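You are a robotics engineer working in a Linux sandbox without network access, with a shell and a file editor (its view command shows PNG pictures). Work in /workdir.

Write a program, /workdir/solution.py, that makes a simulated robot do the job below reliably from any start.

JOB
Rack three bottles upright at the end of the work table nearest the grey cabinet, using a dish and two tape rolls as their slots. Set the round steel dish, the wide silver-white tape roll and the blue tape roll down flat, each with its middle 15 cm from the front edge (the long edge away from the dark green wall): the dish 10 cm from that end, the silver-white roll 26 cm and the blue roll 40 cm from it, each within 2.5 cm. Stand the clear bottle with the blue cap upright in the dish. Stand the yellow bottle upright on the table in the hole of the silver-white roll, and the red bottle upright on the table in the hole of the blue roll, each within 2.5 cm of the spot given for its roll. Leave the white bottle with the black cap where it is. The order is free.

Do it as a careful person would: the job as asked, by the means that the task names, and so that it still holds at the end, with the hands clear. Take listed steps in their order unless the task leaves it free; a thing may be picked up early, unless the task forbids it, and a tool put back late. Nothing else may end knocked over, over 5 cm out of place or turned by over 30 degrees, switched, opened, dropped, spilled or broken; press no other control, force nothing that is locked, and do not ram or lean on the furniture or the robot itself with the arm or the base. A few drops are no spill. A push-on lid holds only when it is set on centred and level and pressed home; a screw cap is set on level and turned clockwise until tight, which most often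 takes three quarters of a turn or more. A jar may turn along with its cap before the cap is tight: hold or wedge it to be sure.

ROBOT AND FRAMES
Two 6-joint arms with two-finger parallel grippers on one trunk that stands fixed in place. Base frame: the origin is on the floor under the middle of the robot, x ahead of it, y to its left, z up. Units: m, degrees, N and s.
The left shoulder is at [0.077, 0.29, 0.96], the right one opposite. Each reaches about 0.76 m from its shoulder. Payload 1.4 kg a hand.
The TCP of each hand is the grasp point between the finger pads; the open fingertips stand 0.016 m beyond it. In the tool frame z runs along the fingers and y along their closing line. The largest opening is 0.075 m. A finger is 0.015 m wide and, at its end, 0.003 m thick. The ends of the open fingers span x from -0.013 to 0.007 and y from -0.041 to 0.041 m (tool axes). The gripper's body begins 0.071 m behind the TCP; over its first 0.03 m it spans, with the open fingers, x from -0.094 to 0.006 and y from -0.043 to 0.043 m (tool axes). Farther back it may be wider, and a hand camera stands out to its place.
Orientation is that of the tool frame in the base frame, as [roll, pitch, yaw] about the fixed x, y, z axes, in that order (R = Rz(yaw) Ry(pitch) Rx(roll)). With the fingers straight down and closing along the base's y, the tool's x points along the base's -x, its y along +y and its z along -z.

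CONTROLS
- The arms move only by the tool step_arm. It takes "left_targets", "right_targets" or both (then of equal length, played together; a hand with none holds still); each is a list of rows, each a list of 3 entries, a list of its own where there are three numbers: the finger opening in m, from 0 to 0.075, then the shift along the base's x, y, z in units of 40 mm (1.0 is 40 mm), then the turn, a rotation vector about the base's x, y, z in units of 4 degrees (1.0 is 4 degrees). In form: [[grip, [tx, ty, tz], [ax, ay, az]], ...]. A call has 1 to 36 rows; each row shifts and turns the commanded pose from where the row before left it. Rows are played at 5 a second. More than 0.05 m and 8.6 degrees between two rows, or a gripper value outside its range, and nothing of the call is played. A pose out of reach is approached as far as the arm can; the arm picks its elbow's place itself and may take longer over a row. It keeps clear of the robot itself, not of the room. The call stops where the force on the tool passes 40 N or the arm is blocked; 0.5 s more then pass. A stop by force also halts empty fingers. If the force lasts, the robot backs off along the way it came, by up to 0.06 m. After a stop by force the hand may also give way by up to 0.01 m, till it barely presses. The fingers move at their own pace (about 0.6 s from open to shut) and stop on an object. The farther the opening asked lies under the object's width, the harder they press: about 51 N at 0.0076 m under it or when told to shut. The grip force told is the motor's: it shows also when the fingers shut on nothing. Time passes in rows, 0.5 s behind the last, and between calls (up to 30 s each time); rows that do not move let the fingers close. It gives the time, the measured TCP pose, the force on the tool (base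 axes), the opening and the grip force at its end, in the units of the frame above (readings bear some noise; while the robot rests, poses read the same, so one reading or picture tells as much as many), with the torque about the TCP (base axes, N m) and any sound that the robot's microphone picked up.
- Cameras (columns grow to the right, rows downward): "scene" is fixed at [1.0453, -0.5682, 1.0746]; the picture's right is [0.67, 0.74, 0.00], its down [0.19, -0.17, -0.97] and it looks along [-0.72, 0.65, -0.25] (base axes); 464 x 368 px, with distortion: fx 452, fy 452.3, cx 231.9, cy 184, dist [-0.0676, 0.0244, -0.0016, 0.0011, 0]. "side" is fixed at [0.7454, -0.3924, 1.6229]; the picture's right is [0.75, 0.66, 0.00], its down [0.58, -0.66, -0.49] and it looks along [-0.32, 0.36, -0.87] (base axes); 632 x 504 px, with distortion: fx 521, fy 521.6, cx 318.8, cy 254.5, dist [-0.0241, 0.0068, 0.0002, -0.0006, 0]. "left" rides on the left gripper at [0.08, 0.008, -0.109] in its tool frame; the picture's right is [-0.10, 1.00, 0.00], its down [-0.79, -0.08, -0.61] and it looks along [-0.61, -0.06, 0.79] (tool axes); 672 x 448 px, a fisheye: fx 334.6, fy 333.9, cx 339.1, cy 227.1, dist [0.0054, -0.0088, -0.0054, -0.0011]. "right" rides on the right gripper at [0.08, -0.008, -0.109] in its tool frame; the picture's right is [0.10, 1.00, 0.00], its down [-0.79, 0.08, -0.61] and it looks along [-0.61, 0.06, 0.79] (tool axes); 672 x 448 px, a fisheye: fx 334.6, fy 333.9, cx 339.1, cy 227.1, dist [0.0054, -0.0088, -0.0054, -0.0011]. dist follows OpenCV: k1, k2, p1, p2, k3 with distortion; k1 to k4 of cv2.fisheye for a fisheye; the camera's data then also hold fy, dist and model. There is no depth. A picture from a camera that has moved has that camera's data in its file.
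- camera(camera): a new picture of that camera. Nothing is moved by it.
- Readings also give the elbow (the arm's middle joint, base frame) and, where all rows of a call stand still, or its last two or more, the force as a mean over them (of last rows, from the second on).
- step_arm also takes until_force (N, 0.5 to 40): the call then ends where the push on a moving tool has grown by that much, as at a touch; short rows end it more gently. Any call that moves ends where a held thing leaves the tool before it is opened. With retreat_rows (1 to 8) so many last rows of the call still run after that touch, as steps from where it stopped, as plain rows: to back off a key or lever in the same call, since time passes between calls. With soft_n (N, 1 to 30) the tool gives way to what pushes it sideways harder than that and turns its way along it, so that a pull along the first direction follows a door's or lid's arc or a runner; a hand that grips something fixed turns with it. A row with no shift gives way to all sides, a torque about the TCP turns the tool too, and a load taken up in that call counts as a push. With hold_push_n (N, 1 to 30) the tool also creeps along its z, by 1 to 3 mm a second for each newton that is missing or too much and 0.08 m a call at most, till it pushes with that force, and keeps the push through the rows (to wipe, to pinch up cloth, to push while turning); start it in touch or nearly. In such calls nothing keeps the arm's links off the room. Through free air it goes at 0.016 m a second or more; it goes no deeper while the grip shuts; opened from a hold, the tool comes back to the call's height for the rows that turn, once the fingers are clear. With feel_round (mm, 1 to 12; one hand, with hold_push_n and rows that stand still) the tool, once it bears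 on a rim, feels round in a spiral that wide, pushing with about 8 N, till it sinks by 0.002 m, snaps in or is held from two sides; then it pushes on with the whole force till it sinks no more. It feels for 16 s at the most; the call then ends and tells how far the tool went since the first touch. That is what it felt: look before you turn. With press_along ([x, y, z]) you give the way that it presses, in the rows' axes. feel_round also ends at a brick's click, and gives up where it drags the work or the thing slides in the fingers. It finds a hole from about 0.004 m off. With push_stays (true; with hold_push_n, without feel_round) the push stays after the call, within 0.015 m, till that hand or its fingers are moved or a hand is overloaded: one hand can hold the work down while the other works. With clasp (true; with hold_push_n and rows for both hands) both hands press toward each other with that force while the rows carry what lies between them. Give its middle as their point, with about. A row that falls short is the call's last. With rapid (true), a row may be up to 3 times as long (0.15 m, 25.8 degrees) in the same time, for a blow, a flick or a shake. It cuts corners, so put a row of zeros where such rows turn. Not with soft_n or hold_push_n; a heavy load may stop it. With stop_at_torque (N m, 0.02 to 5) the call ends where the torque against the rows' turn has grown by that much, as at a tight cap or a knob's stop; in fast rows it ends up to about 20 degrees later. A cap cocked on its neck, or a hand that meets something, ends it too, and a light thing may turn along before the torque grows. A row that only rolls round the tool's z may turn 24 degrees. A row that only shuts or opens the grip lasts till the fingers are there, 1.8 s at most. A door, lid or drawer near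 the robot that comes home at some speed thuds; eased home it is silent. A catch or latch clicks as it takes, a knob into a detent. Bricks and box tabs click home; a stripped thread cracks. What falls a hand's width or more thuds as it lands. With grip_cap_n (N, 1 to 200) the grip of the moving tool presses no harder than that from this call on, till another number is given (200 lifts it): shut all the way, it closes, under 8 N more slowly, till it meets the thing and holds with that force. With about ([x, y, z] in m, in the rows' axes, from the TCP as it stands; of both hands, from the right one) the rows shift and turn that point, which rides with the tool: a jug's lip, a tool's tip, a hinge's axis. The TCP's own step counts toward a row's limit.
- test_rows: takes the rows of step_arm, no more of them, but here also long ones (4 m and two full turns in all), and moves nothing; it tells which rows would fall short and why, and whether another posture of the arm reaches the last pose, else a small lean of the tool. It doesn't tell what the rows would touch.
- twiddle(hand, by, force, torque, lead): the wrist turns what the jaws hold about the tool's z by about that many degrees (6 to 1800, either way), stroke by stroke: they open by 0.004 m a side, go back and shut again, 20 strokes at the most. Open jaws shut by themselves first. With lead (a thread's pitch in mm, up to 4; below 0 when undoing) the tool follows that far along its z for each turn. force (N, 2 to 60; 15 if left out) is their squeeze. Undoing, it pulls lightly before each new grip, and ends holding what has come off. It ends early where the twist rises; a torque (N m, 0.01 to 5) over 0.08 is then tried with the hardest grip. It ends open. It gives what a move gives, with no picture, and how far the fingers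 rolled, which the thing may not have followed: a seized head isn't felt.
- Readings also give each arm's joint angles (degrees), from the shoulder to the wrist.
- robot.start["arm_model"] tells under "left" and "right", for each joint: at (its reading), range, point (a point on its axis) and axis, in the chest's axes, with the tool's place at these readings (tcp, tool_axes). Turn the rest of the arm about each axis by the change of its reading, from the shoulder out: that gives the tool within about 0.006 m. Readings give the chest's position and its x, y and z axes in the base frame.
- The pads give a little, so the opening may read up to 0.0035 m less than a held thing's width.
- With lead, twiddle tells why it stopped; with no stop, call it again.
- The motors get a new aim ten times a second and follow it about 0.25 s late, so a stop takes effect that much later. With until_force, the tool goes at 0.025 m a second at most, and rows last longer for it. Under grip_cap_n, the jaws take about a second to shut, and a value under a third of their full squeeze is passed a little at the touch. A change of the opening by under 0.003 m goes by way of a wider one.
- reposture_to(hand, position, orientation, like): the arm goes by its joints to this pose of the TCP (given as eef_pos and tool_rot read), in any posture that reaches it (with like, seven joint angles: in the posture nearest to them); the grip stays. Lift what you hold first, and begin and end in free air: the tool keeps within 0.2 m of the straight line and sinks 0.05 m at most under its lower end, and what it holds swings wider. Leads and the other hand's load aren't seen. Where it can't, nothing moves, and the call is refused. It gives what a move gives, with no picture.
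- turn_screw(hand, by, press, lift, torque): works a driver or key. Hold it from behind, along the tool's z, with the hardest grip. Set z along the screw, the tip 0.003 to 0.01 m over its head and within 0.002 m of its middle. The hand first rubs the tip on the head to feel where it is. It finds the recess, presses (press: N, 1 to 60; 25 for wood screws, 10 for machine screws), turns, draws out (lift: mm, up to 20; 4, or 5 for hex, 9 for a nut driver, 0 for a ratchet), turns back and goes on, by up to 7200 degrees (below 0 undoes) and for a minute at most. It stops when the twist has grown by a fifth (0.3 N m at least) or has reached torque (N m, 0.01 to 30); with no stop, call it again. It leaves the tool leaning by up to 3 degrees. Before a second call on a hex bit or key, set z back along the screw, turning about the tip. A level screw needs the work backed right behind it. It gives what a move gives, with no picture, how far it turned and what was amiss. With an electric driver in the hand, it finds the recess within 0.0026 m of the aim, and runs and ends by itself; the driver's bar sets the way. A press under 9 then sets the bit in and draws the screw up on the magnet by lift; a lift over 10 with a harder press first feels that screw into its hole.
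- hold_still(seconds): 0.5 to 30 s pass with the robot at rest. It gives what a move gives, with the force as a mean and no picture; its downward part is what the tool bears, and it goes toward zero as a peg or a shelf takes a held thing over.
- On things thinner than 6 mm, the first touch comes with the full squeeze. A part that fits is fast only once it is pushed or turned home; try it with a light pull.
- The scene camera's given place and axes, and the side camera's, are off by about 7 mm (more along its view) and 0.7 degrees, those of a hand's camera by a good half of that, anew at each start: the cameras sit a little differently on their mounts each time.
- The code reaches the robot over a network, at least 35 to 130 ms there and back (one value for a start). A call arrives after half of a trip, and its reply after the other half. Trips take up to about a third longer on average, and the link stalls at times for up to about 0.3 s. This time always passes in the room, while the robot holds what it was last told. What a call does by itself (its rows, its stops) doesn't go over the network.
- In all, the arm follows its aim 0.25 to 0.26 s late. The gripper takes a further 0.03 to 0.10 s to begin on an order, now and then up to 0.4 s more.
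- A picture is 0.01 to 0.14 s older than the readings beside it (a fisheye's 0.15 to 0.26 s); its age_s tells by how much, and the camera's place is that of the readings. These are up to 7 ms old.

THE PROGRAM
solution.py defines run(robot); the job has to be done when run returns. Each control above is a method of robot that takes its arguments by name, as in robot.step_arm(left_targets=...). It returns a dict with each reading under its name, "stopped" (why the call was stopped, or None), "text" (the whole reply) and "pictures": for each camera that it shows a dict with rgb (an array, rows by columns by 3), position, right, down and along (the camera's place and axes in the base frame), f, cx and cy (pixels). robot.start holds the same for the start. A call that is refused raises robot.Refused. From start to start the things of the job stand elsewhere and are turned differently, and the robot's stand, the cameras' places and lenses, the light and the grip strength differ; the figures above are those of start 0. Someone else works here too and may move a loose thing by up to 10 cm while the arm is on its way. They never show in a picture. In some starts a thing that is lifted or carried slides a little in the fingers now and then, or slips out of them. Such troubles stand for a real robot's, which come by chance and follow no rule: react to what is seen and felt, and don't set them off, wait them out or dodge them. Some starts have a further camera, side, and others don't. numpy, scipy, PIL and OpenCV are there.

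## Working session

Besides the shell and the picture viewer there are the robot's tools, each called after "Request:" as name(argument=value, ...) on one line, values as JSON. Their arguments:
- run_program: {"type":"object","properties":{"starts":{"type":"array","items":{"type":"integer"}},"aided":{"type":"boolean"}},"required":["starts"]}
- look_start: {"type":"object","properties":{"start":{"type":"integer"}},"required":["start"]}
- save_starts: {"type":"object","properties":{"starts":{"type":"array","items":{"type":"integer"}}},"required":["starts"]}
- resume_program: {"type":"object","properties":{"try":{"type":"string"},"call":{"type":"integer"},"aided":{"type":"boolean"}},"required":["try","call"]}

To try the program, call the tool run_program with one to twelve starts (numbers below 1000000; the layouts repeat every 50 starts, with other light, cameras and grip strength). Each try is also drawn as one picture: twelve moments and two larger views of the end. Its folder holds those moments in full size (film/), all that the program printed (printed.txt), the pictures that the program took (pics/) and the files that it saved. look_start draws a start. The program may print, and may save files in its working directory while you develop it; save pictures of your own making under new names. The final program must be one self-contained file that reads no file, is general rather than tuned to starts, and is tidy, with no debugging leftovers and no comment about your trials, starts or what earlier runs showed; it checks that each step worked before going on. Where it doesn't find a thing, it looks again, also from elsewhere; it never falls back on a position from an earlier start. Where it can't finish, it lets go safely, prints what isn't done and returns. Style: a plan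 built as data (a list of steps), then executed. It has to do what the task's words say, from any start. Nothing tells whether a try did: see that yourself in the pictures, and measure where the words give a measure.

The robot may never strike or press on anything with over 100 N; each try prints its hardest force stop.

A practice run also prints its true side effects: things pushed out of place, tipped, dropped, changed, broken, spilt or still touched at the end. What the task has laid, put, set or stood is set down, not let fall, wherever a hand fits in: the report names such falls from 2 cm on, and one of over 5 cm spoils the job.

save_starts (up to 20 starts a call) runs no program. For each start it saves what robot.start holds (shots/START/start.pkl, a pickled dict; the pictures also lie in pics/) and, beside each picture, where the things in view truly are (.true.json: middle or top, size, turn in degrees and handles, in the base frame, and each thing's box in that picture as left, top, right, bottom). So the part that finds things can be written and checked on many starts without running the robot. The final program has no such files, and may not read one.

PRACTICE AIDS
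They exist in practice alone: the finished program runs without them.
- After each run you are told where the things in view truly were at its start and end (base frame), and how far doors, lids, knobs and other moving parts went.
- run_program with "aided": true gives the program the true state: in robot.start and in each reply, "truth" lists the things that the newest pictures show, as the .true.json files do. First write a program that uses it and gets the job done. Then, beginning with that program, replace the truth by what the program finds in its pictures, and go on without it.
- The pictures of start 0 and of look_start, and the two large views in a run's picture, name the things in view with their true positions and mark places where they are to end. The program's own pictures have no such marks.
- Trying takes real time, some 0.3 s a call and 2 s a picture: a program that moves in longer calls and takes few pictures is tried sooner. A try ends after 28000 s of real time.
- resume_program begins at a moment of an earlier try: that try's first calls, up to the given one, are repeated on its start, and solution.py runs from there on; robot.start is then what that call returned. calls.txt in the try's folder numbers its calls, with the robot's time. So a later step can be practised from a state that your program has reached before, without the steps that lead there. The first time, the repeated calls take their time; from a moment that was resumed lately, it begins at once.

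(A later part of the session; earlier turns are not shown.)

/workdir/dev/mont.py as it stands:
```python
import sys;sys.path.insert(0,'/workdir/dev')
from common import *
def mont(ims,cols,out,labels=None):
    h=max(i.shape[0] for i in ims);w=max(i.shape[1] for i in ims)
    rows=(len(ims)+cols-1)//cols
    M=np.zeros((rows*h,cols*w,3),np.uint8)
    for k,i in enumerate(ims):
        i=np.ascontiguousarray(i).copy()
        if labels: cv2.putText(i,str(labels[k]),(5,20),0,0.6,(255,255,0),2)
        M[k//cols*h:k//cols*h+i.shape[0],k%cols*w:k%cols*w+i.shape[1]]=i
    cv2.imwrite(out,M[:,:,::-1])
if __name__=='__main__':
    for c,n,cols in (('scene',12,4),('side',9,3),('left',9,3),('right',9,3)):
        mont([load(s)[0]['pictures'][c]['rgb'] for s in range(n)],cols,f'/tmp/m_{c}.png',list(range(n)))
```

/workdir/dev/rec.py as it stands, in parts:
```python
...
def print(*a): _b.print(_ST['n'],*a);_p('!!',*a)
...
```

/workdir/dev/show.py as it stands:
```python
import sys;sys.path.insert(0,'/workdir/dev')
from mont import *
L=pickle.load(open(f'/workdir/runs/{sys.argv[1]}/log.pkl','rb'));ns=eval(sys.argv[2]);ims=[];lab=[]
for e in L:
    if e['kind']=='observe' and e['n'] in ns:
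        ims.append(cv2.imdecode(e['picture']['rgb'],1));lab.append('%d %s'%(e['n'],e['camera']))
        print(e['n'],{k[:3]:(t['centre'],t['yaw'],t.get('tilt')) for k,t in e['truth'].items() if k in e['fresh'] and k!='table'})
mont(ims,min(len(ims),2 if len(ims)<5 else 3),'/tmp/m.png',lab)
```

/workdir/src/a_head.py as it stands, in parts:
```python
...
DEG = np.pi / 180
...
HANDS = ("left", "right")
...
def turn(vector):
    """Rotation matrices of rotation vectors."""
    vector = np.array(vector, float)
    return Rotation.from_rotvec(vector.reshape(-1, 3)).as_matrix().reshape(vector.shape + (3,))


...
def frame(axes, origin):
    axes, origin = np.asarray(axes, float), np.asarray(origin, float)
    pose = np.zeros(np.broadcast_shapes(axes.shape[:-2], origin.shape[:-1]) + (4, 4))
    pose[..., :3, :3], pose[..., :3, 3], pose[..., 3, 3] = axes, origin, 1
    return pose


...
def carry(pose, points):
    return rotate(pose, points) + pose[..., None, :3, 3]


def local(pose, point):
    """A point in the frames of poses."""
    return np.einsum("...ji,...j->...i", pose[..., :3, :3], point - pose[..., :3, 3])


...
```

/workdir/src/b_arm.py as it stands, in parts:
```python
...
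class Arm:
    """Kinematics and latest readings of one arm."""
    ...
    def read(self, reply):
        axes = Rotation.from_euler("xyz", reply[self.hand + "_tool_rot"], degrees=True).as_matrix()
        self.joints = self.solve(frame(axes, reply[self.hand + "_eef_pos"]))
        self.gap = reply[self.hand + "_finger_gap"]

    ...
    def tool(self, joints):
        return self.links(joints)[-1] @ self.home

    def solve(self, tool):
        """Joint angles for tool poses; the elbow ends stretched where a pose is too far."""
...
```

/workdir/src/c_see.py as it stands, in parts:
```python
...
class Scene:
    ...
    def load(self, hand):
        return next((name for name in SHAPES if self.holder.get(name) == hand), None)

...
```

Request:
run_program(starts=[0,1,2,14], aided=true)

```text
start 0: the program ran to its end; ended at 298 s after 140 calls; force stops 0; side effects: none; picture: runs/007_start0/film.png
truly, at the start (base frame, m): steel parts dish middle [0.565, -0.11, 0.781], turned -90.0 degrees; work table middle [0.88, -0.425, 0.38], turned -90.0 degrees; distilled water bottle middle [0.467, 0.173, 0.844], turned 33.0 degrees; stock parts dish top [0.565, -0.11, 0.774], turned -90.0 degrees; duct tape middle [0.45, -0.25, 0.784], turned -90.0 degrees; guitar polish bottle middle [0.443, 0.023, 0.824], turned 5.0 degrees; masking tape middle [0.58, -0.26, 0.772], turned -90.0 degrees; string cleaner bottle middle [0.44, -0.13, 0.824], turned -140.0 degrees; bottle cap middle [0.467, 0.173, 0.923], turned 33.0 degrees; bottle cap middle [0.443, 0.023, 0.883], turned 5.0 degrees; bottle cap middle [0.44, -0.13, 0.883], turned -140.0 degrees; bottle cap middle [0.5, -0.38, 0.883], turned -90.0 degrees; fret polish bottle middle [0.5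, -0.38, 0.824], turned -90.0 degrees
truly, at the end (base frame, m): steel parts dish middle [0.565, -0.11, 0.781], turned -90.0 degrees; work table middle [0.88, -0.425, 0.38], turned -90.0 degrees; distilled water bottle middle [0.467, 0.173, 0.844], turned 33.0 degrees; stock parts dish top [0.565, -0.11, 0.774], turned -90.0 degrees; duct tape middle [0.45, -0.25, 0.784], turned -90.0 degrees; guitar polish bottle middle [0.443, 0.023, 0.824], turned 5.0 degrees; masking tape middle [0.58, -0.26, 0.772], turned -90.0 degrees; string cleaner bottle middle [0.44, -0.13, 0.824], turned -140.0 degrees; bottle cap middle [0.467, 0.173, 0.923], turned 33.0 degrees; bottle cap middle [0.5, -0.38, 0.883], turned -90.0 degrees; bottle cap middle [0.44, -0.13, 0.883], turned -140.0 degrees; fret polish bottle middle [0.5, -0.38, 0.824], turned -90.0 degrees; bottle cap middle [0.443, 0.023, 0.883], turned 5.0 degrees; old string coil middle [0.7, 0.295, 0.762], turned -90.0 degrees; old string coil middle [0.73, 0.195, 0.762], turned -90.0 degrees; bench tuner middle [0.71, 0.075, 0.777], turned -82.0 degrees
truly, parts that move: tuner power button slides from 0 (shut) to 2 (open) mm: -0 at the start, -0 to -0 on the way, -0 at the end; winder chuck turns from 0 (shut) to 360 (open) degrees: -0 at the start, -0 to -0 on the way, -0 at the end; sanitiser lid turns from 0 (shut) to 100 (open) degrees: -0 at the start, -0 to -0 on the way, -0 at the end
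0 clock: 4.0
left_eef_pos: [0.3037, 0.1361, 0.976]
left_tool_rot: [-179.5, 0.0, 179.8]
left_ft_force: [0.3, -0.1, 0.0]
left_wrist_torque: [0.01, 0.0, -0.04]
left_finger_gap: 0.0751
left_gripper_force: 0.1
left_joint angles: [29.5, 12.7, 0.0, 91.4, 75.7, 89.6, 29.3]
left_elbow: [0.1281, 0.2622, 1.2179]
right_eef_pos: [0.3528, -0.2851, 1.0277]
right_tool_rot: [179.9, 2.0, 179.9]
right_ft_force: [1.7, 
0 clock: 152.8
left_eef_pos: [0.3485, 0.2922, 1.026]
left_tool_rot: [179.9, 0.3, -179.9]
left_ft_force: [1.3, -2.3, -0.7]
left_wrist_torque: [0.01, -0.07, 0.06]
left_finger_gap: 0.0751
left_gripper_force: 0.0
left_joint angles: [1.4, 14.1, 0.0, 78.1, 87.5, 90.1, 1.5]
left_elbow: [0.1441, 0.2983, 1.216]
left hand out of reach, approached as far as the arm can: row 14 (row 14: joint 4 at its end (1 is

start 1: the program ran to its end; ended at 297 s after 140 calls; force stops 0; side effects: none; picture: runs/007_start1/film.png
truly, at the start (base frame, m): steel parts dish middle [0.515, -0.11, 0.781], turned -90.0 degrees; work table middle [0.83, -0.425, 0.38], turned -90.0 degrees; distilled water bottle middle [0.39, 0.124, 0.844], turned -106.0 degrees; stock parts dish top [0.515, -0.11, 0.774], turned -90.0 degrees; duct tape middle [0.4, -0.25, 0.784], turned -90.0 degrees; guitar polish bottle middle [0.377, 0.03, 0.824], turned 171.0 degrees; masking tape middle [0.53, -0.26, 0.772], turned -90.0 degrees; string cleaner bottle middle [0.354, -0.138, 0.824], turned -50.0 degrees; bottle cap middle [0.39, 0.124, 0.923], turned -106.0 degrees; bottle cap middle [0.377, 0.03, 0.883], turned 171.0 degrees; bottle cap middle [0.45, -0.38, 0.883], turned -90.0 degrees; fret polish bottle middle [0.45, -0.38, 0.824], turned -90.0 degrees; bottle cap middle [0.354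, -0.138, 0.883], turned -50.0 degrees; bench tuner middle [0.66, 0.075, 0.777], turned -82.0 degrees; old string coil middle [0.65, 0.295, 0.762], turned -90.0 degrees; old string coil middle [0.68, 0.195, 0.762], turned -90.0 degrees
truly, at the end (base frame, m): steel parts dish middle [0.515, -0.11, 0.781], turned -90.0 degrees; work table middle [0.83, -0.425, 0.38], turned -90.0 degrees; distilled water bottle middle [0.39, 0.124, 0.844], turned -106.0 degrees; stock parts dish top [0.515, -0.11, 0.774], turned -90.0 degrees; duct tape middle [0.4, -0.25, 0.784], turned -90.0 degrees; guitar polish bottle middle [0.377, 0.03, 0.824], turned 171.0 degrees; masking tape middle [0.53, -0.26, 0.772], turned -90.0 degrees; string cleaner bottle middle [0.354, -0.138, 0.824], turned -50.0 degrees; bottle cap middle [0.45, -0.38, 0.883], turned -90.0 degrees; bottle cap middle [0.39, 0.124, 0.923], turned -106.0 degrees; fret polish bottle middle [0.45, -0.38, 0.824], turned -90.0 degrees; bottle cap middle [0.354, -0.138, 0.883], turned -50.0 degrees; old string coil middle [0.65, 0.295, 0.762], turned -90.0 degrees; bottle cap middle [0.377, 0.03, 0.883], turned 171.0 degrees; old string coil middle [0.68, 0.195, 0.762], turned -90.0 degrees; bench tuner middle [0.66, 0.075, 0.777], turned -82.0 degrees
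truly, parts that move: winder chuck turns from 0 (shut) to 360 (open) degrees: -0 at the start, -0 to -0 on the way, -0 at the end; tuner power button slides from 0 (shut) to 2 (open) mm: -0 at the start, -0 to -0 on the way, -0 at the end; winder direction switch slides from -2 (shut) to 2 (open) mm: -2 at the start, -2 to -2 on the way, -2 at the end; sanitiser lid turns from 0 (shut) to 100 (open) degrees: -0 at the start, -0 to -0 on the way, -0 at the end
0 clock: 152.5
left_eef_pos: [0.3506, 0.2942, 1.0258]
left_tool_rot: [179.3, 0.2, -179.8]
left_ft_force: [-3.0, -0.1, -2.1]
left_wrist_torque: [0.04, -0.05, 0.0]
left_finger_gap: 0.0749
left_gripper_force: 0.0
left_joint angles: [1.3, 14.7, 0.0, 77.5, 87.7, 90.7, 1.5]
left_elbow: [0.1469, 0.2979, 1.215]
left hand out of reach, approached as far as the arm can: row 14 (row 14: joint 4 at its end (1 i

start 2: the program ran to its end; ended at 298 s after 140 calls; force stops 0; side effects: none; picture: runs/007_start2/film.png
truly, at the start (base frame, m): steel parts dish middle [0.515, -0.06, 0.781], turned -90.0 degrees; work table middle [0.83, -0.375, 0.38], turned -90.0 degrees; distilled water bottle middle [0.379, 0.136, 0.844], turned -173.0 degrees; stock parts dish top [0.515, -0.06, 0.774], turned -90.0 degrees; duct tape middle [0.4, -0.2, 0.784], turned -90.0 degrees; guitar polish bottle middle [0.396, 0.055, 0.824], turned 71.0 degrees; masking tape middle [0.53, -0.21, 0.772], turned -90.0 degrees; string cleaner bottle middle [0.355, -0.096, 0.824], turned -143.0 degrees; bottle cap middle [0.379, 0.136, 0.923], turned -173.0 degrees; bottle cap middle [0.396, 0.055, 0.883], turned 71.0 degrees; bottle cap middle [0.355, -0.096, 0.883], turned -143.0 degrees; bottle cap middle [0.45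, -0.33, 0.883], turned -90.0 degrees; fret polish bottle middle [0.45, -0.33, 0.824], turned -90.0 degrees; bench tuner middle [0.66, 0.125, 0.777], turned -82.0 degrees; tuner power button middle [0.689, 0.093, 0.795], slid to -0.0 (shut 0.0, open 0.002); old string coil middle [0.68, 0.245, 0.762], turned -90.0 degrees
truly, at the end (base frame, m): steel parts dish middle [0.515, -0.06, 0.781], turned -90.0 degrees; work table middle [0.83, -0.375, 0.38], turned -90.0 degrees; distilled water bottle middle [0.379, 0.136, 0.844], turned -173.0 degrees; stock parts dish top [0.515, -0.06, 0.774], turned -90.0 degrees; duct tape middle [0.4, -0.2, 0.784], turned -90.0 degrees; guitar polish bottle middle [0.396, 0.055, 0.824], turned 71.0 degrees; masking tape middle [0.53, -0.21, 0.772], turned -90.0 degrees; string cleaner bottle middle [0.355, -0.096, 0.824], turned -143.0 degrees; bottle cap middle [0.45, -0.33, 0.883], turned -90.0 degrees; bottle cap middle [0.379, 0.136, 0.923], turned -173.0 degrees; fret polish bottle middle [0.45, -0.33, 0.824], turned -90.0 degrees; bottle cap middle [0.396, 0.055, 0.883], turned 71.0 degrees; bottle cap middle [0.355, -0.096, 0.883], turned -143.0 degrees; old string coil middle [0.65, 0.345, 0.762], turned -90.0 degrees; old string coil middle [0.68, 0.245, 0.762], turned -90.0 degrees; bench tuner middle [0.66, 0.125, 0.777], turned -82.0 degrees
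truly, parts that move: tuner power button slides from 0 (shut) to 2 (open) mm: -0 at the start, -0 to -0 on the way, -0 at the end; sanitiser lid turns from 0 (shut) to 100 (open) degrees: -0 at the start, -0 to -0 on the way, -0 at the end; winder chuck turns from 0 (shut) to 360 (open) degrees: -0 at the start, -0 to -0 on the way, -0 at the end
0 clock: 153.1
left_eef_pos: [0.3474, 0.2945, 1.0265]
left_tool_rot: [179.6, 0.3, -180.0]
left_ft_force: [-3.8, -1.4, -3.1]
left_wrist_torque: [0.07, -0.03, 0.02]
left_finger_gap: 0.0749
left_gripper_force: 0.1
left_joint angles: [1.2, 13.8, 0.0, 78.3, 87.5, 90.4, 1.2]
left_elbow: [0.1429, 0.2978, 1.2161]
left hand out of reach, approached as far as the arm can: row 13 (row 13: joint 4 at its end (1

start 14: the program ran to its end; ended at 306 s after 140 calls; force stops 0; side effects: none; picture: runs/007_start14/film.png
truly, at the start (base frame, m): steel parts dish middle [0.515, -0.06, 0.781], turned -90.0 degrees; work table middle [0.83, -0.375, 0.38], turned -90.0 degrees; distilled water bottle middle [0.387, 0.159, 0.844], turned 67.0 degrees; stock parts dish top [0.515, -0.06, 0.774], turned -90.0 degrees; duct tape middle [0.391, -0.214, 0.784], turned 88.0 degrees; guitar polish bottle middle [0.355, 0.049, 0.824], turned -89.0 degrees; masking tape middle [0.53, -0.21, 0.772], turned -90.0 degrees; string cleaner bottle middle [0.374, -0.044, 0.824], turned 37.0 degrees; bottle cap middle [0.387, 0.159, 0.923], turned 67.0 degrees; bottle cap middle [0.355, 0.049, 0.883], turned -89.0 degrees; bottle cap middle [0.374, -0.044, 0.883], turned 37.0 degrees; bottle cap middle [0.45, -0.33, 0.883], turned -90.0 degrees; fret polish bottle middle [0.45, -0.33, 0.824], turned -90.0 degrees; bench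 tuner middle [0.66, 0.125, 0.777], turned -82.0 degrees
truly, at the end (base frame, m): steel parts dish middle [0.515, -0.06, 0.781], turned -90.0 degrees; work table middle [0.83, -0.375, 0.38], turned -90.0 degrees; distilled water bottle middle [0.387, 0.159, 0.844], turned 67.0 degrees; stock parts dish top [0.515, -0.06, 0.774], turned -90.0 degrees; duct tape middle [0.391, -0.214, 0.784], turned 88.0 degrees; guitar polish bottle middle [0.355, 0.049, 0.824], turned -89.0 degrees; masking tape middle [0.53, -0.21, 0.772], turned -90.0 degrees; string cleaner bottle middle [0.374, -0.044, 0.824], turned 37.0 degrees; bottle cap middle [0.45, -0.33, 0.883], turned -90.0 degrees; bottle cap middle [0.387, 0.159, 0.923], turned 67.0 degrees; fret polish bottle middle [0.45, -0.33, 0.824], turned -90.0 degrees; bottle cap middle [0.355, 0.049, 0.883], turned -89.0 degrees; old string coil middle [0.65, 0.345, 0.762], turned -90.0 degrees; old string coil middle [0.68, 0.245, 0.762], turned -90.0 degrees; bottle cap middle [0.374, -0.044, 0.883], turned 37.0 degrees; bench tuner middle [0.66, 0.125, 0.777], turned -82.0 degrees
truly, parts that move: sanitiser lid turns from 0 (shut) to 100 (open) degrees: -0 at the start, -0 to -0 on the way, -0 at the end; winder chuck turns from 0 (shut) to 360 (open) degrees: -0 at the start, -0 to -0 on the way, -0 at the end; tuner power button slides from 0 (shut) to 2 (open) mm: -0 at the start, -0 to -0 on the way, -0 at the end
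0 clock: 3.2
left_eef_pos: [0.2982, 0.1442, 1.0226]
left_tool_rot: [180.0, -0.6, 179.7]
left_ft_force: [0.7, -0.2, -0.5]
left_wrist_torque: [0.01, -0.02, -0.02]
left_finger_gap: 0.0751
left_gripper_force: 0.1
left_joint angles: [28.8, 12.4, 0.0, 81.2, 87.0, 89.7, 28.5]
left_elbow: [0.127, 0.2631, 1.218]
right_eef_pos: [0.3469, -0.3077, 1.0269]
right_tool_rot: [-179.8, 0.4, -179.9]
right_ft_force: [-
0 clock: 156.0
left_eef_pos: [0.3454, 0.2672, 1.0268]
left_tool_rot: [179.9, 0.3, 179.8]
left_ft_force: [-4.7, -0.4, -3.1]
left_wrist_torque: [-0.04, -0.05, -0.03]
left_finger_gap: 0.0751
left_gripper_force: 0.1
left_joint angles: [5.7, 13.8, 0.0, 78.4, 87.6, 90.1, 5.6]
left_elbow: [0.1422, 0.2918, 1.216]
left hand out of reach, approached as far as the arm can: row 11 (row 11: joint 4 at its end (1
```

```bash
cd /workdir && python3 - <<'E'
import pickle,numpy as np
try:
    import matplotlib; print('mpl')
except Exception as e: print(e)
np.set_printoptions(suppress=True,precision=2,linewidth=200)
exec(open('src/a_head.py').read()+open('src/b_arm.py').read())
from scipy.optimize import least_squares
for s in (0,1,2,14):
    L=pickle.load(open(f'runs/007_start{s}/ident.pkl','rb'));S=pickle.load(open(f'shots/{s}/start.pkl','rb'))
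    for h in HANDS:
        a=Arm(h,S)
        E=[e for e in L if e['h']==h and not e['short']]
        q0,c,q=(np.array([e[k] for e in E])/DEG for k in('q0','c','q'))
        out=[]
        for j in range(6):
            f=lambda p:np.clip(q0[:,j],c[:,j]-p[0]-abs(p[1]),c[:,j]-p[0]+abs(p[1]))-q[:,j]
            r=least_squares(f,[0,0.5]);out.append((r.x[0],abs(r.x[1]),np.std(r.fun)))
        o=np.array(out).T
        print(s,h,'sag',o[0],'fric',o[1],'res',o[2])
E
```

```text
No module named 'matplotlib'
0 left sag [ 0.14 -0.46  0.69 -0.35  0.15  0.26] fric [0.21 0.59 0.4  0.36 0.36 0.32] res [0.13 0.24 0.41 0.27 0.16 0.15]
0 right sag [ 0.28 -0.12  0.11 -1.33  0.25  0.28] fric [0.34 0.58 0.58 0.57 1.17 0.31] res [0.3  0.35 0.65 0.65 0.51 0.29]
1 left sag [ 0.45  0.4  -0.6   0.25  0.76  0.72] fric [0.16 0.73 0.58 0.49 0.33 0.27] res [0.17 0.49 0.79 0.69 0.19 0.22]
1 right sag [ 0.21 -0.09  0.17 -0.18  0.09  0.17] fric [0.23 0.52 0.43 0.33 0.33 0.25] res [0.17 0.25 0.43 0.3  0.17 0.21]
2 left sag [ 0.26 -0.52  0.38 -0.07  0.4   0.22] fric [0.23 0.57 0.45 0.27 0.38 0.27] res [0.14 0.31 0.46 0.38 0.17 0.18]
2 right sag [ 0.1  -0.13  0.09 -0.    0.05  0.06] fric [0.24 0.51 0.39 0.37 0.33 0.34] res [0.13 0.18 0.33 0.3  0.16 0.18]
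14 left sag [ 0.56 -0.11 -0.16  0.21  0.4   0.42] fric [0.26 0.57 0.38 0.29 0.36 0.34] res [0.21 0.36 0.53 0.47 0.2  0.24]
14 right sag [-0.34 -0.67  0.64 -0.15 -0.   -0.38] fric [0.32 0.58 0.43 0.37 0.45 0.39] res [0.2  0.21 0.37 0.31 0.21 0.2 ]
```

```bash
cd /workdir && cat > /tmp/id.py <<'E'
import pickle,numpy as np
np.set_printoptions(suppress=True,precision=2,linewidth=200)
exec(open('src/a_head.py').read()+open('src/b_arm.py').read())
from scipy.optimize import least_squares
for s in (0,1,2,14):
    L=pickle.load(open(f'runs/007_start{s}/ident.pkl','rb'));S=pickle.load(open(f'shots/{s}/start.pkl','rb'))
    for h in HANDS:
        a=Arm(h,S)
        E=[e for e in L if e['h']==h];sh=[k for k,e in enumerate(E) if e['short']];E=E[max(sh+[0])+1:]
        q0,c,q=(np.array([e[k] for e in E]) for k in('q0','c','q'));C=a.tool(c)
        def cmd(p): return a.solve(frame(C[:,:3,:3]@turn(p[3:6]*DEG),C[:,:3,3]+p[:3]/1e3))
        def f(p):
            c=cmd(p);w=abs(p[6:12])*DEG;g=np.r_[0,p[12:15],0,0]*DEG
            return ((np.clip(q0,c-g-w,c-g+w)-q)/DEG).ravel()
        r=least_squares(f,np.r_[np.zeros(6),np.ones(6)*0.4,0,0,0])
        print(s,h,sh,'off',r.x[:6],'fric',r.x[6:12],'sag',r.x[12:],'res',r.fun.reshape(-1,6).std(0))
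        if s==2 and h=='right':
            c=cmd(r.x)
            for k in range(0,30): print('   dq',(q[k]-q0[k])/DEG,'lag',(c[k]-q[k])/DEG)
E
python3 /tmp/id.py; grep -h "out of reach" runs/007*/printed.txt | cut -c1-200; grep -oh "\[[a-z]* hand out of reach.*" runs/00[45]*/trace.txt | sed 's/[0-9]\+/N/g' | sort | uniq -c
```

```text
0 left [0] off [ 1.62  0.94  0.28 -0.   -0.02  0.13] fric [0.18 0.64 0.47 0.38 0.36 0.31] sag [-0.03  0.03 -0.15] res [0.12 0.21 0.27 0.23 0.15 0.14]
0 right [0] off [-4.66 -2.82  2.1   0.17  1.55  0.03] fric [0.21 0.57 0.46 0.3  0.35 0.3 ] sag [-0.   -0.77  0.58] res [0.17 0.2  0.26 0.23 0.16 0.18]
1 left [0] off [-0.5   1.2   0.19  0.76  0.09  0.18] fric [0.16 0.61 0.47 0.41 0.32 0.27] sag [ 0.29 -0.43  0.26] res [0.16 0.23 0.34 0.27 0.17 0.2 ]
1 right [] off [-0.18 -1.38  3.6  -0.    0.03  0.03] fric [0.23 0.54 0.46 0.32 0.33 0.25] sag [-0.08 -0.71  0.68] res [0.16 0.23 0.35 0.24 0.16 0.2 ]
2 left [0] off [ 1.53  0.57  1.85  0.37 -0.01 -0.07] fric [0.21 0.62 0.52 0.32 0.39 0.26] sag [-0.04 -0.66  0.53] res [0.12 0.24 0.35 0.28 0.15 0.16]
2 right [] off [-0.58 -0.85  1.57 -0.04 -0.02  0.06] fric [0.26 0.51 0.37 0.32 0.34 0.35] sag [-0.29 -0.08  0.25] res [0.13 0.15 0.27 0.25 0.17 0.18]
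   dq [ -8.08   3.8    2.34  -6.75  -0.48 -12.28] lag [-0.32  0.3   0.18 -0.11 -0.17 -0.61]
   dq [-0.31  1.47 -0.9  -0.06 -0.   -0.61] lag [-0.27  0.49 -0.86  0.31  0.06 -0.37]
   dq [-3.21  1.03 -1.52  1.42 -2.39 -4.23] lag [-0.31  0.46 -0.88  0.9  -0.17 -0.3 ]
   dq [ 0.17 -1.8   2.83 -1.19  1.21  0.08] lag [-0.19 -0.69 -0.06  0.12  0.09  0.01]
   dq [55.92  0.16 -6.39  1.57 32.67 96.56] lag [ 0.31 -0.7  -0.26  0.48  0.35  0.76]
   dq [ 0.07 -0.49 -0.03  0.45 -0.22  2.24] lag [ 0.21 -0.65 -0.31  0.72 -0.15  0.58]
   dq [ 0.2   0.23 -0.34  0.53  0.06  0.82] lag [0.35 0.02 0.   0.12 0.17 0.41]
   dq [ 1.99  0.15  0.37 -0.08  1.59  2.48] lag [ 0.29 -0.32 -0.05  0.25  0.52  0.25]
   dq [ 0.18 -0.33  2.7  -3.42  6.73 -4.21] lag [ 0.09 -0.73 -0.    0.28  0.35 -0.04]
   dq [-21.64 -21.41  29.19 -22.17 -19.19 -37.13] lag [-0.54 -0.68  0.37 -0.14 -0.62 -0.49]
   dq [-2.35 -4.28  4.3  -3.97 -1.08 -1.94] lag [-0.44 -0.56  0.04 -0.07 -0.4  -0.54]
   dq [ 0.13  0.49 -0.79  0.31  0.01  0.03] lag [ 0.07  0.22 -0.67  0.61  0.    0.07]
   dq [ 3.2   4.93 -4.89  8.48  2.94  2.76] lag [-0.    0.03 -0.54  0.78  0.28  0.08]
   dq [ 0.34  0.01  0.33 -0.05  0.09  0.41] lag [-0.13 -0.41  0.21  0.12 -0.14 -0.  ]
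   dq [-11.27  22.   -26.93 -14.11 -19.64 -40.69] lag [-0.31  0.02 -0.09  0.05 -0.17 -0.43]
   dq [ 0.12 -2.25  5.04 -3.46  0.75 -1.51] lag [-0.13 -0.84  0.21 -0.1   0.27 -0.35]
   dq [-1.1  -1.34  2.52 -1.74 -0.8  -0.92] lag [-0.24 -0.92  0.4  -0.42 -0.31 -0.4 ]
   dq [-0.25  1.86 -1.25 -4.85  2.36  1.65] lag [-0.16  0.48 -0.71 -0.07  0.23  0.25]
   dq [ 2.27 -0.03  3.4  -4.41  3.27  2.07] lag [ 0.15 -0.26 -0.36  0.44  0.3   0.38]
   dq [-14.78 -11.2    8.7    4.4    0.7    5.47] lag [-0.15 -0.9   0.12  0.8   0.13  0.4 ]
   dq [ 2.46  0.35 -1.5   1.24  1.84  1.15] lag [ 0.12  0.36 -0.68  0.77  0.05  0.15]
   dq [ 1.49  1.07 -2.05  0.89  0.85  2.91] lag [ 0.1   0.18 -0.36  0.46  0.23  0.39]
   dq [-0.22  1.14 -2.76  5.11  0.12 -1.15] lag [-0.36  0.23 -0.7   0.88 -0.25 -0.56]
   dq [ 0.29  1.    0.05 -0.29  0.57  0.05] lag [ 0.14  0.16 -0.02 -0.26  0.41 -0.19]
   dq [ -3.25   5.49  -5.03  -0.81 -17.94 -22.37] lag [-0.31  0.45 -0.86  0.61 -0.42 -0.39]
   dq [-0.58 -1.69  2.37 -0.99 -1.81 -2.74] lag [-0.41 -0.96  0.42 -0.37 -0.39 -0.39]
   dq [-2.45 -1.28  3.63 -2.86  1.16 -1.85] lag [-0.28 -1.07  0.7  -0.65  0.04 -0.16]
   dq [-0.02 -0.03  0.16 -0.33 -0.06  0.01] lag [-0.3  -0.51 -0.02 -0.25  0.3  -0.19]
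   dq [ 0.09  0.01  0.51 -1.34  0.52  0.52] lag [-0.18 -0.47  0.47 -0.29  0.35  0.43]
   dq [12.29 -0.72 -7.13 43.13  8.6  81.52] lag [ 0.19 -0.6  -0.42  0.58  0.26  0.35]
14 left [0] off [ 0.8   2.83 -0.98  0.33  0.13 -0.2 ] fric [0.24 0.59 0.41 0.28 0.35 0.33] sag [ 0.14 -0.23  0.19] res [0.19 0.21 0.35 0.26 0.19 0.22]
14 right [0] off [ 2.43  3.05 -1.63 -0.07  0.22  0.07] fric [0.24 0.57 0.46 0.36 0.35 0.34] sag [ 0.15 -0.06 -0.14] res [0.14 0.17 0.23 0.21 0.18 0.16]
left hand out of reach, approached as far as the arm can: row 14 (row 14: joint 4 at its end (1 is
left hand out of reach, approached as far as the arm can: row 14 (row 14: joint 4 at its end (1 i
left hand out of reach, approached as far as the arm can: row 11 (row 11: joint 4 at its end (1
left hand out of reach, approached as far as the arm can: row 13 (row 13: joint 4 at its end (1
      3 [left hand out of reach, approached as far as the arm can: row N (row N: the arm can't take that pose from this posture; short by N.N m and N.N degrees)]
      3 [right hand out of reach, approached as far as the arm can: row N (row N: the arm would meet the robot's body; short by N.N m and N.N degrees)]
```

```bash
cd /workdir && for s in 2 7 8; do echo == $s; awk '/^STEP clear/{f=1;print;next} /^STEP/{f=0} f' runs/005_start$s/trace.txt | sed -E 's/ (blu|yel|red|whi|sil|dis) [^|]*\|//g' | cut -c1-170; done; python3 - <<'E'
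import pickle,glob,numpy as np
for f in sorted(glob.glob('runs/00[45]*/log.pkl')):
    L=pickle.load(open(f,'rb'));out=[]
    for k,e in enumerate(L):
        if e['kind']=='release':
            n=e['args'][0]
            b=[x for x in L[:k] if x['kind']=='observe'][-1];a=[x for x in L[k:] if x['kind']=='observe'][:2]
            out.append('%s %s'%(n[:3],np.rint((np.array(a[-1]['truth'][n]['centre'])-b['truth'][n]['centre'])*1e3)[:2].astype(int)))
    print(f[5:16],' '.join(out))
E
```

```text
== 2
STEP clear bottle left (0.15, 0.1) p19 y-30 o66
   51 t=100.3 r n=32 d=[-252.6 -559.2  191.4] p=[ 248.1 -511.4 1033.3] g=52.5/52.6 gf=0 F=[-2.   3.5 -2.9] 
   52 t=104.5 l n=17 d=[ 109.3 -353.1  -36.2] p=[347. 158. 999.] g=66.6/66.0 gf=0 F=[-4.7  3.  -3.5] 
   53 LOOK left 0.4s cle 1.0/0.87 e=-1,3,0 | tab 0.84
   54 t=106.8 l n= 6 d=[ 26.2 -17.2 -29.5] p=[376.6 139.7 975.8] g=66.6/66.0 gf=0 F=[ 1.1 -0.4  2.5] 
   55 LOOK left 0.3s cle 0.8/0.85 e=-1,3,0 | tab 0.75
   56 t=110.1 l n= 8 d=[ -3.3   1.  -46. ] p=[373.7 139.  929.4] g=66.6/66.0 gf=0 F=[-0.3 -0.9  2.2] 
   57 LOOK left 0.3s cle 0.9/0.93 e=-1,3,0 | tab 0.86
   58 t=112.1 l n= 5 d=[-0.3  2.8 -5.8] p=[372.7 139.8 923.1] g=66.6/66.0 gf=0 F=[ 0.5 -0.3  1.9] 
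   59 t=113.8 l n= 4 d=[0. 0. 0.] p=[372.7 139.6 923.1] g=28.8/0.0 gf=51 F=[-0.4 -0.1  1.8] 
   60 t=115.8 l n= 7 d=[ 0. -0. 30.] p=[364.7 144.2 938.5] g=28.8/0.0 gf=51 F=[-3.1  1.3 -6.2] 
   61 LOOK left 0.3s cle* 0.8/0.93 e=-1,4,0 tilt 3/3 | tab 0.88
   62 t=121.6 l n=23 d=[113.7 230.   55.5] p=[480.7 369.8 987.7] g=28.8/0.0 gf=51 F=[ 7.3  1.4 -1.1] 
   63 LOOK left 0.3s cle* 0.8/0.80 e=-2,1,0 tilt 1/2 | tab 1.00
   64 t=124.5 l n= 8 d=[ -0.9   4.5 -37.7] p=[478.7 372.9 951.8] g=28.5/0.0 gf=51 F=[ 6.1  0.4 -1.3] 
   65 LOOK left 0.2s cle* 0.8/0.80 e=-2,2,-1 tilt 0/1 | tab 1.00
   66 t=126.7 l n= 6 d=[ -0.4   1.4 -18.5] p=[477.6 374.6 937.7] g=28.8/0.0 gf=51 F=[ 7.   0.6 -0.2] 
   67 t=128.5 l n= 4 d=[0. 0. 0.] p=[477.4 374.1 937. ] g=62.7/62.8 gf=0 F=[-0.2 -0.1  0.1] [left hand out of reach, approached as far as the arm can: row 1 (row 1: the a
   68 LOOK left 0.3s cle 1.0/0.72 e=-2,2,0 | tab 1.00
   69 t=131.5 l n=10 d=[-0.1 -0.  64.4] p=[ 483.3  377.2 1014.6] g=62.7/62.8 gf=0 F=[-7.  -2.  -4.1] 
   70 LOOK left 0.3s cle 0.7/0.91 e=-1,2,0 | tab 1.00
== 7
STEP clear bottle left (0.15, 0.1) p19 y-14 o66
   29 t= 58.1 l n=19 d=[-101.2 -237.1  152.7] p=[ 384.   188.5 1012.1] g=66.2/66.0 gf=0 F=[ 3.1 -0.4  1.4] 
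   30 LOOK left 0.3s cle 1.0/0.97 e=-1,2,0 | tab 0.86
   31 t= 60.5 l n= 6 d=[ 20.9  -8.2 -35.3] p=[404.2 181.4 983.3] g=66.2/66.0 gf=0 F=[ 1.6 -0.   1.7] 
   32 LOOK left 0.3s cle 0.9/0.96 e=-1,2,0 | tab 0.84
   33 t= 64.0 l n= 8 d=[  1.1  -0.7 -46.7] p=[406.  180.4 936.8] g=66.2/66.0 gf=0 F=[0.1 0.5 2.1] 
   34 LOOK left 0.4s cle 1.0/0.96 e=-1,2,0 | tab 0.91
   35 t= 66.1 l n= 5 d=[-1.3 -0.2 -6.7] p=[405.2 180.3 930.4] g=66.2/66.0 gf=0 F=[-0.5  1.2  1.9] 
   36 t= 67.9 l n= 4 d=[0. 0. 0.] p=[405.  180.1 929.8] g=28.1/0.0 gf=55 F=[-1.3  0.7  1.3] 
   37 t= 70.0 l n= 7 d=[-0.2  0.1 30. ] p=[397.8 182.9 946. ] g=28.1/0.0 gf=56 F=[-4.   1.9 -5.4] 
   38 LOOK left 0.3s cle* 0.8/0.95 e=-1,2,0 tilt 2/3 | tab 0.90
   39 t= 76.0 l n=24 d=[131.2 191.5  55.6] p=[529.6 370.9 994.6] g=28.1/0.0 gf=56 F=[9.6 0.9 0.5] 
   40 LOOK left 0.2s cle* 0.8/0.79 e=-2,3,-1 tilt 1/1 | tab 1.00
   41 t= 78.0 l n= 5 d=[-0.   6.8 -0.2] p=[ 528.7  376.2 1001.3] g=28.1/0.0 gf=55 F=[-5.7 -1.2 -6.1] 
   42 t= 80.9 l n= 8 d=[  1.6   1.2 -44.5] p=[531.5 377.9 947.8] g=28.1/0.0 gf=55 F=[ 9.7  1.1 -0.8] 
   43 LOOK left 0.2s cle* 0.8/0.84 e=-2,2,0 tilt 1/1 | tab 1.00
   44 t= 82.9 l n= 5 d=[-1.9  0.  -7.5] p=[529.6 377.6 944.2] g=28.1/0.0 gf=56 F=[9.1 0.7 0.5] 
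   45 t= 84.6 l n= 4 d=[0. 0. 0.] p=[531.  377.2 945.6] g=62.2/62.1 gf=0 F=[ 4.1  0.3 -1.1] 
   46 LOOK left 0.6s cle 0.9/0.70 e=-1,3,0 tilt 0/1 | tab 1.00
   47 t= 88.0 l n=10 d=[-0.6 -0.1 63.3] p=[ 533.8  379.  1024.9] g=62.2/62.1 gf=0 F=[-8.5 -1.7 -4.4] 
   48 LOOK left 0.2s cle 0.8/0.87 e=-1,3,0 | tab 1.00
!! Planning again: the clear bottle is not seen where it was expected
   49 t= 91.5 l n=12 d=[-210.7 -105.8    8. ] p=[ 327.   272.6 1028.8] g=75.1/75.0 gf=0 F=[3.8 0.8 2.3] 
   50 LOOK scene 0.3s cle 0.9/0.79 e=-1,3,0 | tab 0.95
   51 LOOK side 0.3s cle 1.0/0.79 e=-1,3,0 | tab 0.93
   52 LOOK left 0.3s cle 0.4/0.77 e=-1,2,0 | tab 0.84
== 8
STEP clear bottle left (0.15, 0.1) p10 y-30 o66
   27 t= 55.4 l n=24 d=[ -76.7 -275.   148. ] p=[ 302.   124.8 1001.8] g=66.5/66.0 gf=0 F=[-3.5  3.1 -3. ] 
   28 LOOK left 0.3s cle 0.9/0.94 e=0,2,0 | tab 0.63
   29 t= 57.7 l n= 6 d=[ 10.3  -0.8 -33.3] p=[314.1 122.1 973.4] g=66.5/66.0 gf=0 F=[0.4 0.1 2.2] 
   30 LOOK left 0.3s cle 0.9/0.95 e=0,2,0 | tab 0.67
   31 t= 61.0 l n= 8 d=[ -1.8   2.5 -44.8] p=[311.6 125.1 928.5] g=66.5/66.0 gf=0 F=[ 0.1 -1.   2.1] 
   32 LOOK left 0.3s cle 1.0/0.94 e=0,2,0 | tab 0.86
   33 t= 63.0 l n= 5 d=[ 1.   0.1 -5.7] p=[312.3 124.7 922.3] g=66.5/66.0 gf=0 F=[-0.5 -0.1  1.6] 
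   34 t= 64.8 l n= 4 d=[0. 0. 0.] p=[313.  124.7 921. ] g=28.6/0.0 gf=55 F=[ 0.2 -0.4  1.6] 
   35 t= 66.7 l n= 7 d=[ 0.2 -0.2 30. ] p=[309.9 127.4 941.6] g=28.6/0.0 gf=54 F=[-4.1  2.3 -5.4] 
   36 LOOK left 0.4s cle* 0.7/0.89 e=-1,3,1 tilt 1/2 | tab 0.77
   37 t= 72.8 l n=24 d=[116.  250.5  49.5] p=[428.5 376.5 988. ] g=28.3/0.0 gf=54 F=[ 7.2  0.7 -0.2] 
   38 LOOK left 0.4s cle* 0.8/0.72 e=-3,1,2 tilt 1/2 | tab 1.00
   39 t= 76.2 l n= 8 d=[ -2.3   0.4 -41.9] p=[425.1 375.9 944.8] g=28.3/0.0 gf=54 F=[ 6.3  1.2 -1.4] 
   40 LOOK left 0.4s cle* 0.8/0.66 e=-3,1,1 tilt 0/1 | tab 1.00
   41 t= 78.5 l n= 6 d=[  0.8   0.4 -15.2] p=[423.8 376.  935.7] g=28.3/0.0 gf=53 F=[7.2 1.1 1.3] 
   42 t= 80.0 l n= 4 d=[0. 0. 0.] p=[424.8 376.5 936.9] g=62.4/62.6 gf=0 F=[ 3.3  0.4 -0. ] 
   43 LOOK left 0.2s cle 1.0/0.75 e=-1,1,0 | tab 1.00
   44 t= 82.9 l n=10 d=[ 0.4  0.  64.7] p=[ 426.6  376.7 1004.4] g=62.4/62.6 gf=0 F=[-5.3 -1.  -3.1] 
   45 LOOK left 0.3s cle 0.9/0.85 e=0,1,0 | tab 1.00
004_start0/ dis [-4 -1] blu [-5 -2] cle [0 0] red [ 0 -2] sil [-3 -1] sil [0 0] yel [ 3 -1]
004_start1/ dis [-1  0] blu [0 1] cle [2 0] red [0 0] sil [2 4] yel [2 0]
004_start2/ dis [-2 -1] blu [5 4] cle [ 10 -22]
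004_start3/ dis [-5  0] cle [-1  0] blu [ 1 -3] red [ 5 -3] sil [-2  3] yel [2 0]
005_start10 dis [-5  0] cle [1 1] sil [1 3] yel [1 1] blu [0 3] red [-1  2]
005_start11 sil [-3 -2] yel [1 1] dis [-1 -1] cle [0 0] blu [1 0] red [ 6 -3]
005_start12 dis [ 3 20] dis [-1  0] cle [-1  2] sil [2 3] yel [ 0 -1] blu [-1  0] blu [-1  2] red [1 2]
005_start13 dis [-1  0] cle [2 2] sil [1 2] yel [ 8 -3] blu [0 0] red [1 1]
005_start14 sil [-10   2] yel [1 1] dis [1 0] blu [-3  1] red [2 0]
005_start2/ dis [-3 -2] blu [-2  1] cle [-1  1] red [ 3 -1] sil [-2  2] yel [-1  0]
005_start4/ sil [3 7] yel [2 1] dis [-1 -1] blu [3 2] cle [-1  2] red [1 1]
005_start5/ dis [1 1] blu [-1  1] cle [-1  2] red [6 7] sil [1 3] yel [0 1]
005_start6/ sil [0 0] yel [2 1] dis [-1  0] blu [0 0] cle [-3  0] red [ 4 -2]
005_start7/ dis [-3  0] cle [-4 17] sil [4 3] sil [1 1] yel [ 1 -1] blu [2 1] red [ 2 -1]
005_start8/ dis [-3 -2] cle [-2  0] sil [-2  1] yel [ 2 -1] blu [-1  0] red [ 4 -2]
005_start9/ dis [-2  1] cle [2 3] sil [1 0] yel [1 0] blu [-1 -1] red [4 0]
```

```bash
cd /workdir && cat runs/006_start7/solution.py; cat runs/006_start7/printed.txt | cut -c1-300; python3 dev/show.py 005_start7 "[43,46]"
```

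```text
def run(robot):
    def show(tag,r):
        t=robot.camera(camera='left')['truth']
        print(tag,r['left_eef_pos'],r['left_finger_gap'],r['left_ft_force'],[(x['centre'],x['tilt']) for x in t if x['name']=='distilled water bottle' or (x['name']=='bottle cap' and x['centre'][2]>0.91)])
    show('start',robot.start)
    for g in (0.028,0.031,0.034,0.038,0.044,0.052,0.062):
        show(g,robot.step_arm(left_targets=[[g,[0,0,0],[0,0,0]]]*3))
start [0.5298, 0.3776, 0.9442] 0.0281 [6.2, 0.7, -0.5] [([0.535, 0.376, 0.858], 1), ([0.536, 0.376, 0.938], 1)]
0.028 [0.5297, 0.3776, 0.9442] 0.0281 [6.2, 0.3, 0.3] [([0.535, 0.376, 0.858], 0), ([0.536, 0.376, 0.938], 1)]
0.031 [0.5319, 0.3779, 0.9449] 0.0311 [5.9, -0.1, -0.5] [([0.536, 0.38, 0.859], 3), ([0.537, 0.377, 0.938], 3)]
0.034 [0.5334, 0.3783, 0.9506] 0.034 [6.4, 0.8, 1.1] [([0.535, 0.381, 0.859], 2), ([0.536, 0.379, 0.938], 2)]
0.038 [0.5336, 0.3786, 0.9514] 0.0385 [3.6, 0.6, 0.0] [([0.535, 0.382, 0.858], 1), ([0.536, 0.381, 0.938], 1)]
0.044 [0.5335, 0.3788, 0.9514] 0.0444 [2.7, -0.2, -0.2] [([0.534, 0.384, 0.858], 0), ([0.534, 0.384, 0.937], 0)]
0.052 [0.5336, 0.3786, 0.9515] 0.0522 [1.3, -0.5, -1.1] [([0.534, 0.384, 0.858], 0), ([0.534, 0.384, 0.937], 0)]
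0.062 [0.5336, 0.3789, 0.9516] 0.0622 [2.1, -0.6, -1.0] [([0.534, 0.384, 0.858], 0), ([0.534, 0.384, 0.937], 0)]
43 {'dis': ([0.535, 0.377, 0.781], -59.0, 0), 'cle': ([0.536, 0.376, 0.861], -138.0, 1), 'sil': ([0.45, -0.2, 0.784], -90.0, 0), 'yel': ([0.416, 0.081, 0.824], -1.0, 0), 'blu': ([0.58, -0.21, 0.772], -90.0, 0), 'red': ([0.445, -0.091, 0.824], 161.0, 0)}
46 {'dis': ([0.535, 0.377, 0.781], -59.0, 0), 'cle': ([0.532, 0.392, 0.858], -139.0, 1), 'sil': ([0.45, -0.2, 0.784], -90.0, 0), 'yel': ([0.416, 0.081, 0.824], -1.0, 0), 'blu': ([0.58, -0.21, 0.772], -90.0, 0), 'red': ([0.445, -0.091, 0.824], 161.0, 0)}
```

View /tmp/m.png

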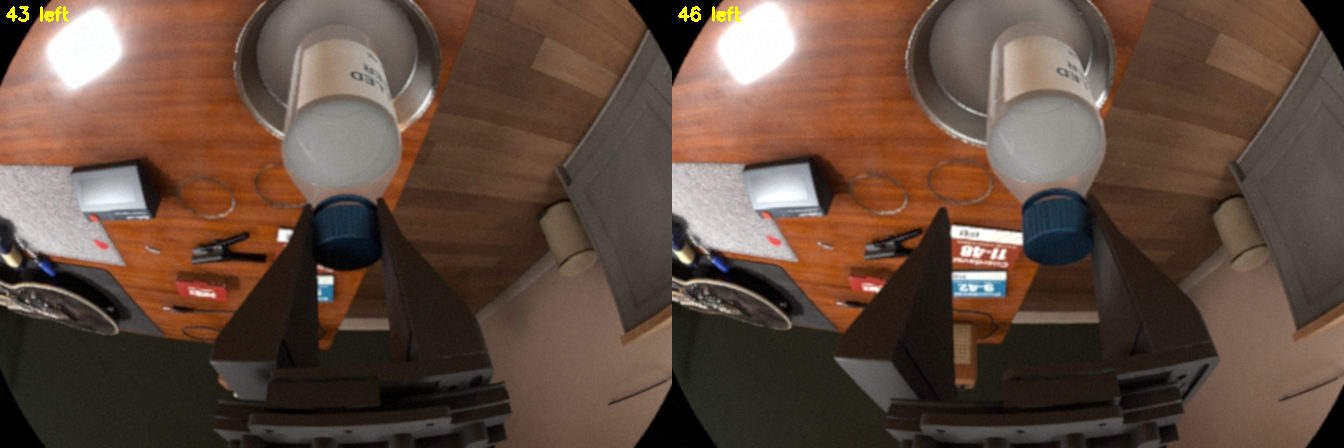

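```bash
cd /workdir && cat > /tmp/id2.py <<'E'
import pickle,numpy as np
np.set_printoptions(suppress=True,precision=2,linewidth=200)
exec(open('src/a_head.py').read()+open('src/b_arm.py').read())
from scipy.optimize import least_squares
D=[]
for s in (0,1,2,14):
    L=pickle.load(open(f'runs/007_start{s}/ident.pkl','rb'));S=pickle.load(open(f'shots/{s}/start.pkl','rb'))
    for h in HANDS:
        a=Arm(h,S)
        E=[e for e in L if e['h']==h][1:]
        D.append((a,*(np.array([e[k] for e in E]) for k in('q0','c0','c','q'))))
def err(F,G,keep=1.0):
    out=[]
    for a,q0,c0,c,q in D:
        lag=np.zeros(6);P=[];rest=0
        for k in range(len(q)):
            rest=rest+keep*(c0[k]-q0[k]-lag-rest)
            lag=np.clip(lag+G*(q[k]-q0[k]),-F*DEG,F*DEG);P.append(q[k]+lag+rest)
        out.append((a.tool(np.array(P))-a.tool(c))[:,:3,3]*1e3)
    return np.vstack(out)
print('none',err(np.zeros(6),0).std(0))
F=np.array([.22,.58,.45,.34,.35,.3])
for G in(1,2,3,4,8):
    for keep in(1,0.6,0.3): e=err(F,G,keep);print(G,keep,e.std(0),abs(e).max(0))
r=least_squares(lambda p:err(abs(p[:6]),p[6]).ravel(),np.r_[F,3]);print(r.x,r.fun.reshape(-1,3).std(0))
E
python3 /tmp/id2.py
```

```text
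none [1.84 1.67 3.2 ]
1 1 [1.42 1.12 3.06] [ 4.71  5.03 14.68]
1 0.6 [1.29 0.98 2.72] [ 4.72  4.57 14.15]
1 0.3 [1.26 0.95 2.54] [ 4.86  4.11 13.65]
2 1 [1.35 1.18 2.79] [ 4.69  5.95 14.48]
2 0.6 [1.23 1.03 2.45] [ 4.69  4.93 13.93]
2 0.3 [1.19 0.99 2.26] [ 4.69  4.16 13.42]
3 1 [1.34 1.23 2.65] [ 4.69  5.95 14.48]
3 0.6 [1.21 1.07 2.31] [ 4.69  5.   13.91]
3 0.3 [1.17 1.03 2.12] [ 4.69  4.23 13.39]
4 1 [1.34 1.25 2.56] [ 4.69  5.95 14.48]
4 0.6 [1.2  1.09 2.22] [ 4.69  5.11 13.9 ]
4 0.3 [1.17 1.05 2.03] [ 4.69  4.33 13.36]
8 1 [1.36 1.28 2.49] [ 4.69  5.95 14.48]
8 0.6 [1.21 1.11 2.16] [ 4.69  5.16 13.9 ]
8 0.3 [1.16 1.06 1.97] [ 4.69  4.39 13.36]
[0.15 0.45 0.22 0.16 0.24 0.17 4.55] [1.24 1.06 2.17]
```

```bash
cd /workdir && cat >> /tmp/id2.py <<'E'
print('---')
R=[]
for a,q0,c0,c,q in D:
    w=carry(a.tool(q),local(a.home,a.wrist)[None])[:,0]-a.points[1]
    r=np.hypot(w[:,0],w[:,1])
    off=(c-q)/DEG;off=off-np.median(off,0)
    for k in range(len(q)): R.append((r[k],*((q[k]-q0[k])/DEG),*off[k]))
R=np.array(R)
for j in range(6):
    print('joint',j)
    for lo,hi in((0,.2),(.2,.27),(.27,.34),(.34,.41),(.41,.6)):
        m=(R[:,0]>lo)&(R[:,0]<hi);p=m&(R[:,1+j]>0.8);n=m&(R[:,1+j]<-0.8)
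        print('  ',lo,hi,'up %d %.2f+-%.2f'%(p.sum(),R[p,7+j].mean(),R[p,7+j].std()),'dn %d %.2f+-%.2f'%(n.sum(),R[n,7+j].mean(),R[n,7+j].std()))
E
python3 /tmp/id2.py | sed -n '/---/,$p'
```

```text
---
joint 0
   0 0.2 up 4 0.24+-0.36 dn 0 nan+-nan
   0.2 0.27 up 23 0.29+-0.23 dn 22 -0.16+-0.27
   0.27 0.34 up 76 0.30+-0.25 dn 51 -0.26+-0.18
   0.34 0.41 up 39 0.25+-0.21 dn 36 -0.15+-0.22
   0.41 0.6 up 20 0.08+-0.16 dn 21 -0.32+-0.18
joint 1
   0 0.2 up 0 nan+-nan dn 4 -0.58+-0.24
   0.2 0.27 up 15 0.36+-0.20 dn 32 -0.35+-0.40
   0.27 0.34 up 55 0.45+-0.33 dn 66 -0.49+-0.29
   0.34 0.41 up 54 0.59+-0.41 dn 28 -0.77+-0.27
   0.41 0.6 up 31 0.67+-0.46 dn 21 -0.61+-0.31
joint 2
   0 0.2 up 4 0.63+-0.16 dn 0 nan+-nan
   0.2 0.27 up 27 0.18+-0.47 dn 12 -0.50+-0.29
   0.27 0.34 up 78 0.33+-0.33 dn 85 -0.50+-0.48
   0.34 0.41 up 44 0.41+-0.69 dn 66 -0.47+-0.65
   0.41 0.6 up 38 0.24+-0.74 dn 43 -0.16+-0.79
joint 3
   0 0.2 up 0 nan+-nan dn 0 nan+-nan
   0.2 0.27 up 9 0.41+-0.22 dn 24 -0.33+-0.47
   0.27 0.34 up 84 0.40+-0.45 dn 77 -0.25+-0.32
   0.34 0.41 up 43 0.41+-0.57 dn 64 -0.47+-0.52
   0.41 0.6 up 34 0.10+-0.48 dn 38 -0.13+-0.58
joint 4
   0 0.2 up 0 nan+-nan dn 0 nan+-nan
   0.2 0.27 up 11 0.52+-0.39 dn 21 -0.23+-0.37
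   0.27 0.34 up 65 0.48+-0.50 dn 55 -0.50+-0.35
   0.34 0.41 up 60 0.48+-0.47 dn 32 -0.37+-0.23
   0.41 0.6 up 16 0.37+-0.18 dn 32 -0.42+-0.16
joint 5
   0 0.2 up 4 0.44+-0.24 dn 0 nan+-nan
   0.2 0.27 up 27 0.44+-0.21 dn 22 -0.31+-0.28
   0.27 0.34 up 75 0.34+-0.30 dn 67 -0.31+-0.19
   0.34 0.41 up 45 0.38+-0.22 dn 59 -0.29+-0.24
   0.41 0.6 up 20 0.25+-0.22 dn 20 -0.33+-0.24/tmp/id2.py:38: RuntimeWarning: Mean of empty slice.
  print('  ',lo,hi,'up %d %.2f+-%.2f'%(p.sum(),R[p,7+j].mean(),R[p,7+j].std()),'dn %d %.2f+-%.2f'%(n.sum(),R[n,7+j].mean(),R[n,7+j].std()))
numpy/_core/_methods.py:144: RuntimeWarning: invalid value encountered in scalar divide
  ret = ret.dtype.type(ret / rcount)
numpy/_core/_methods.py:222: RuntimeWarning: Degrees of freedom <= 0 for slice
  ret = _var(a, axis=axis, dtype=dtype, out=out, ddof=ddof,
numpy/_core/_methods.py:180: RuntimeWarning: invalid value encountered in divide
  arrmean = um.true_divide(arrmean, div, out=arrmean,
numpy/_core/_methods.py:214: RuntimeWarning: invalid value encountered in scalar divide
  ret = ret.dtype.type(ret / rcount)
```

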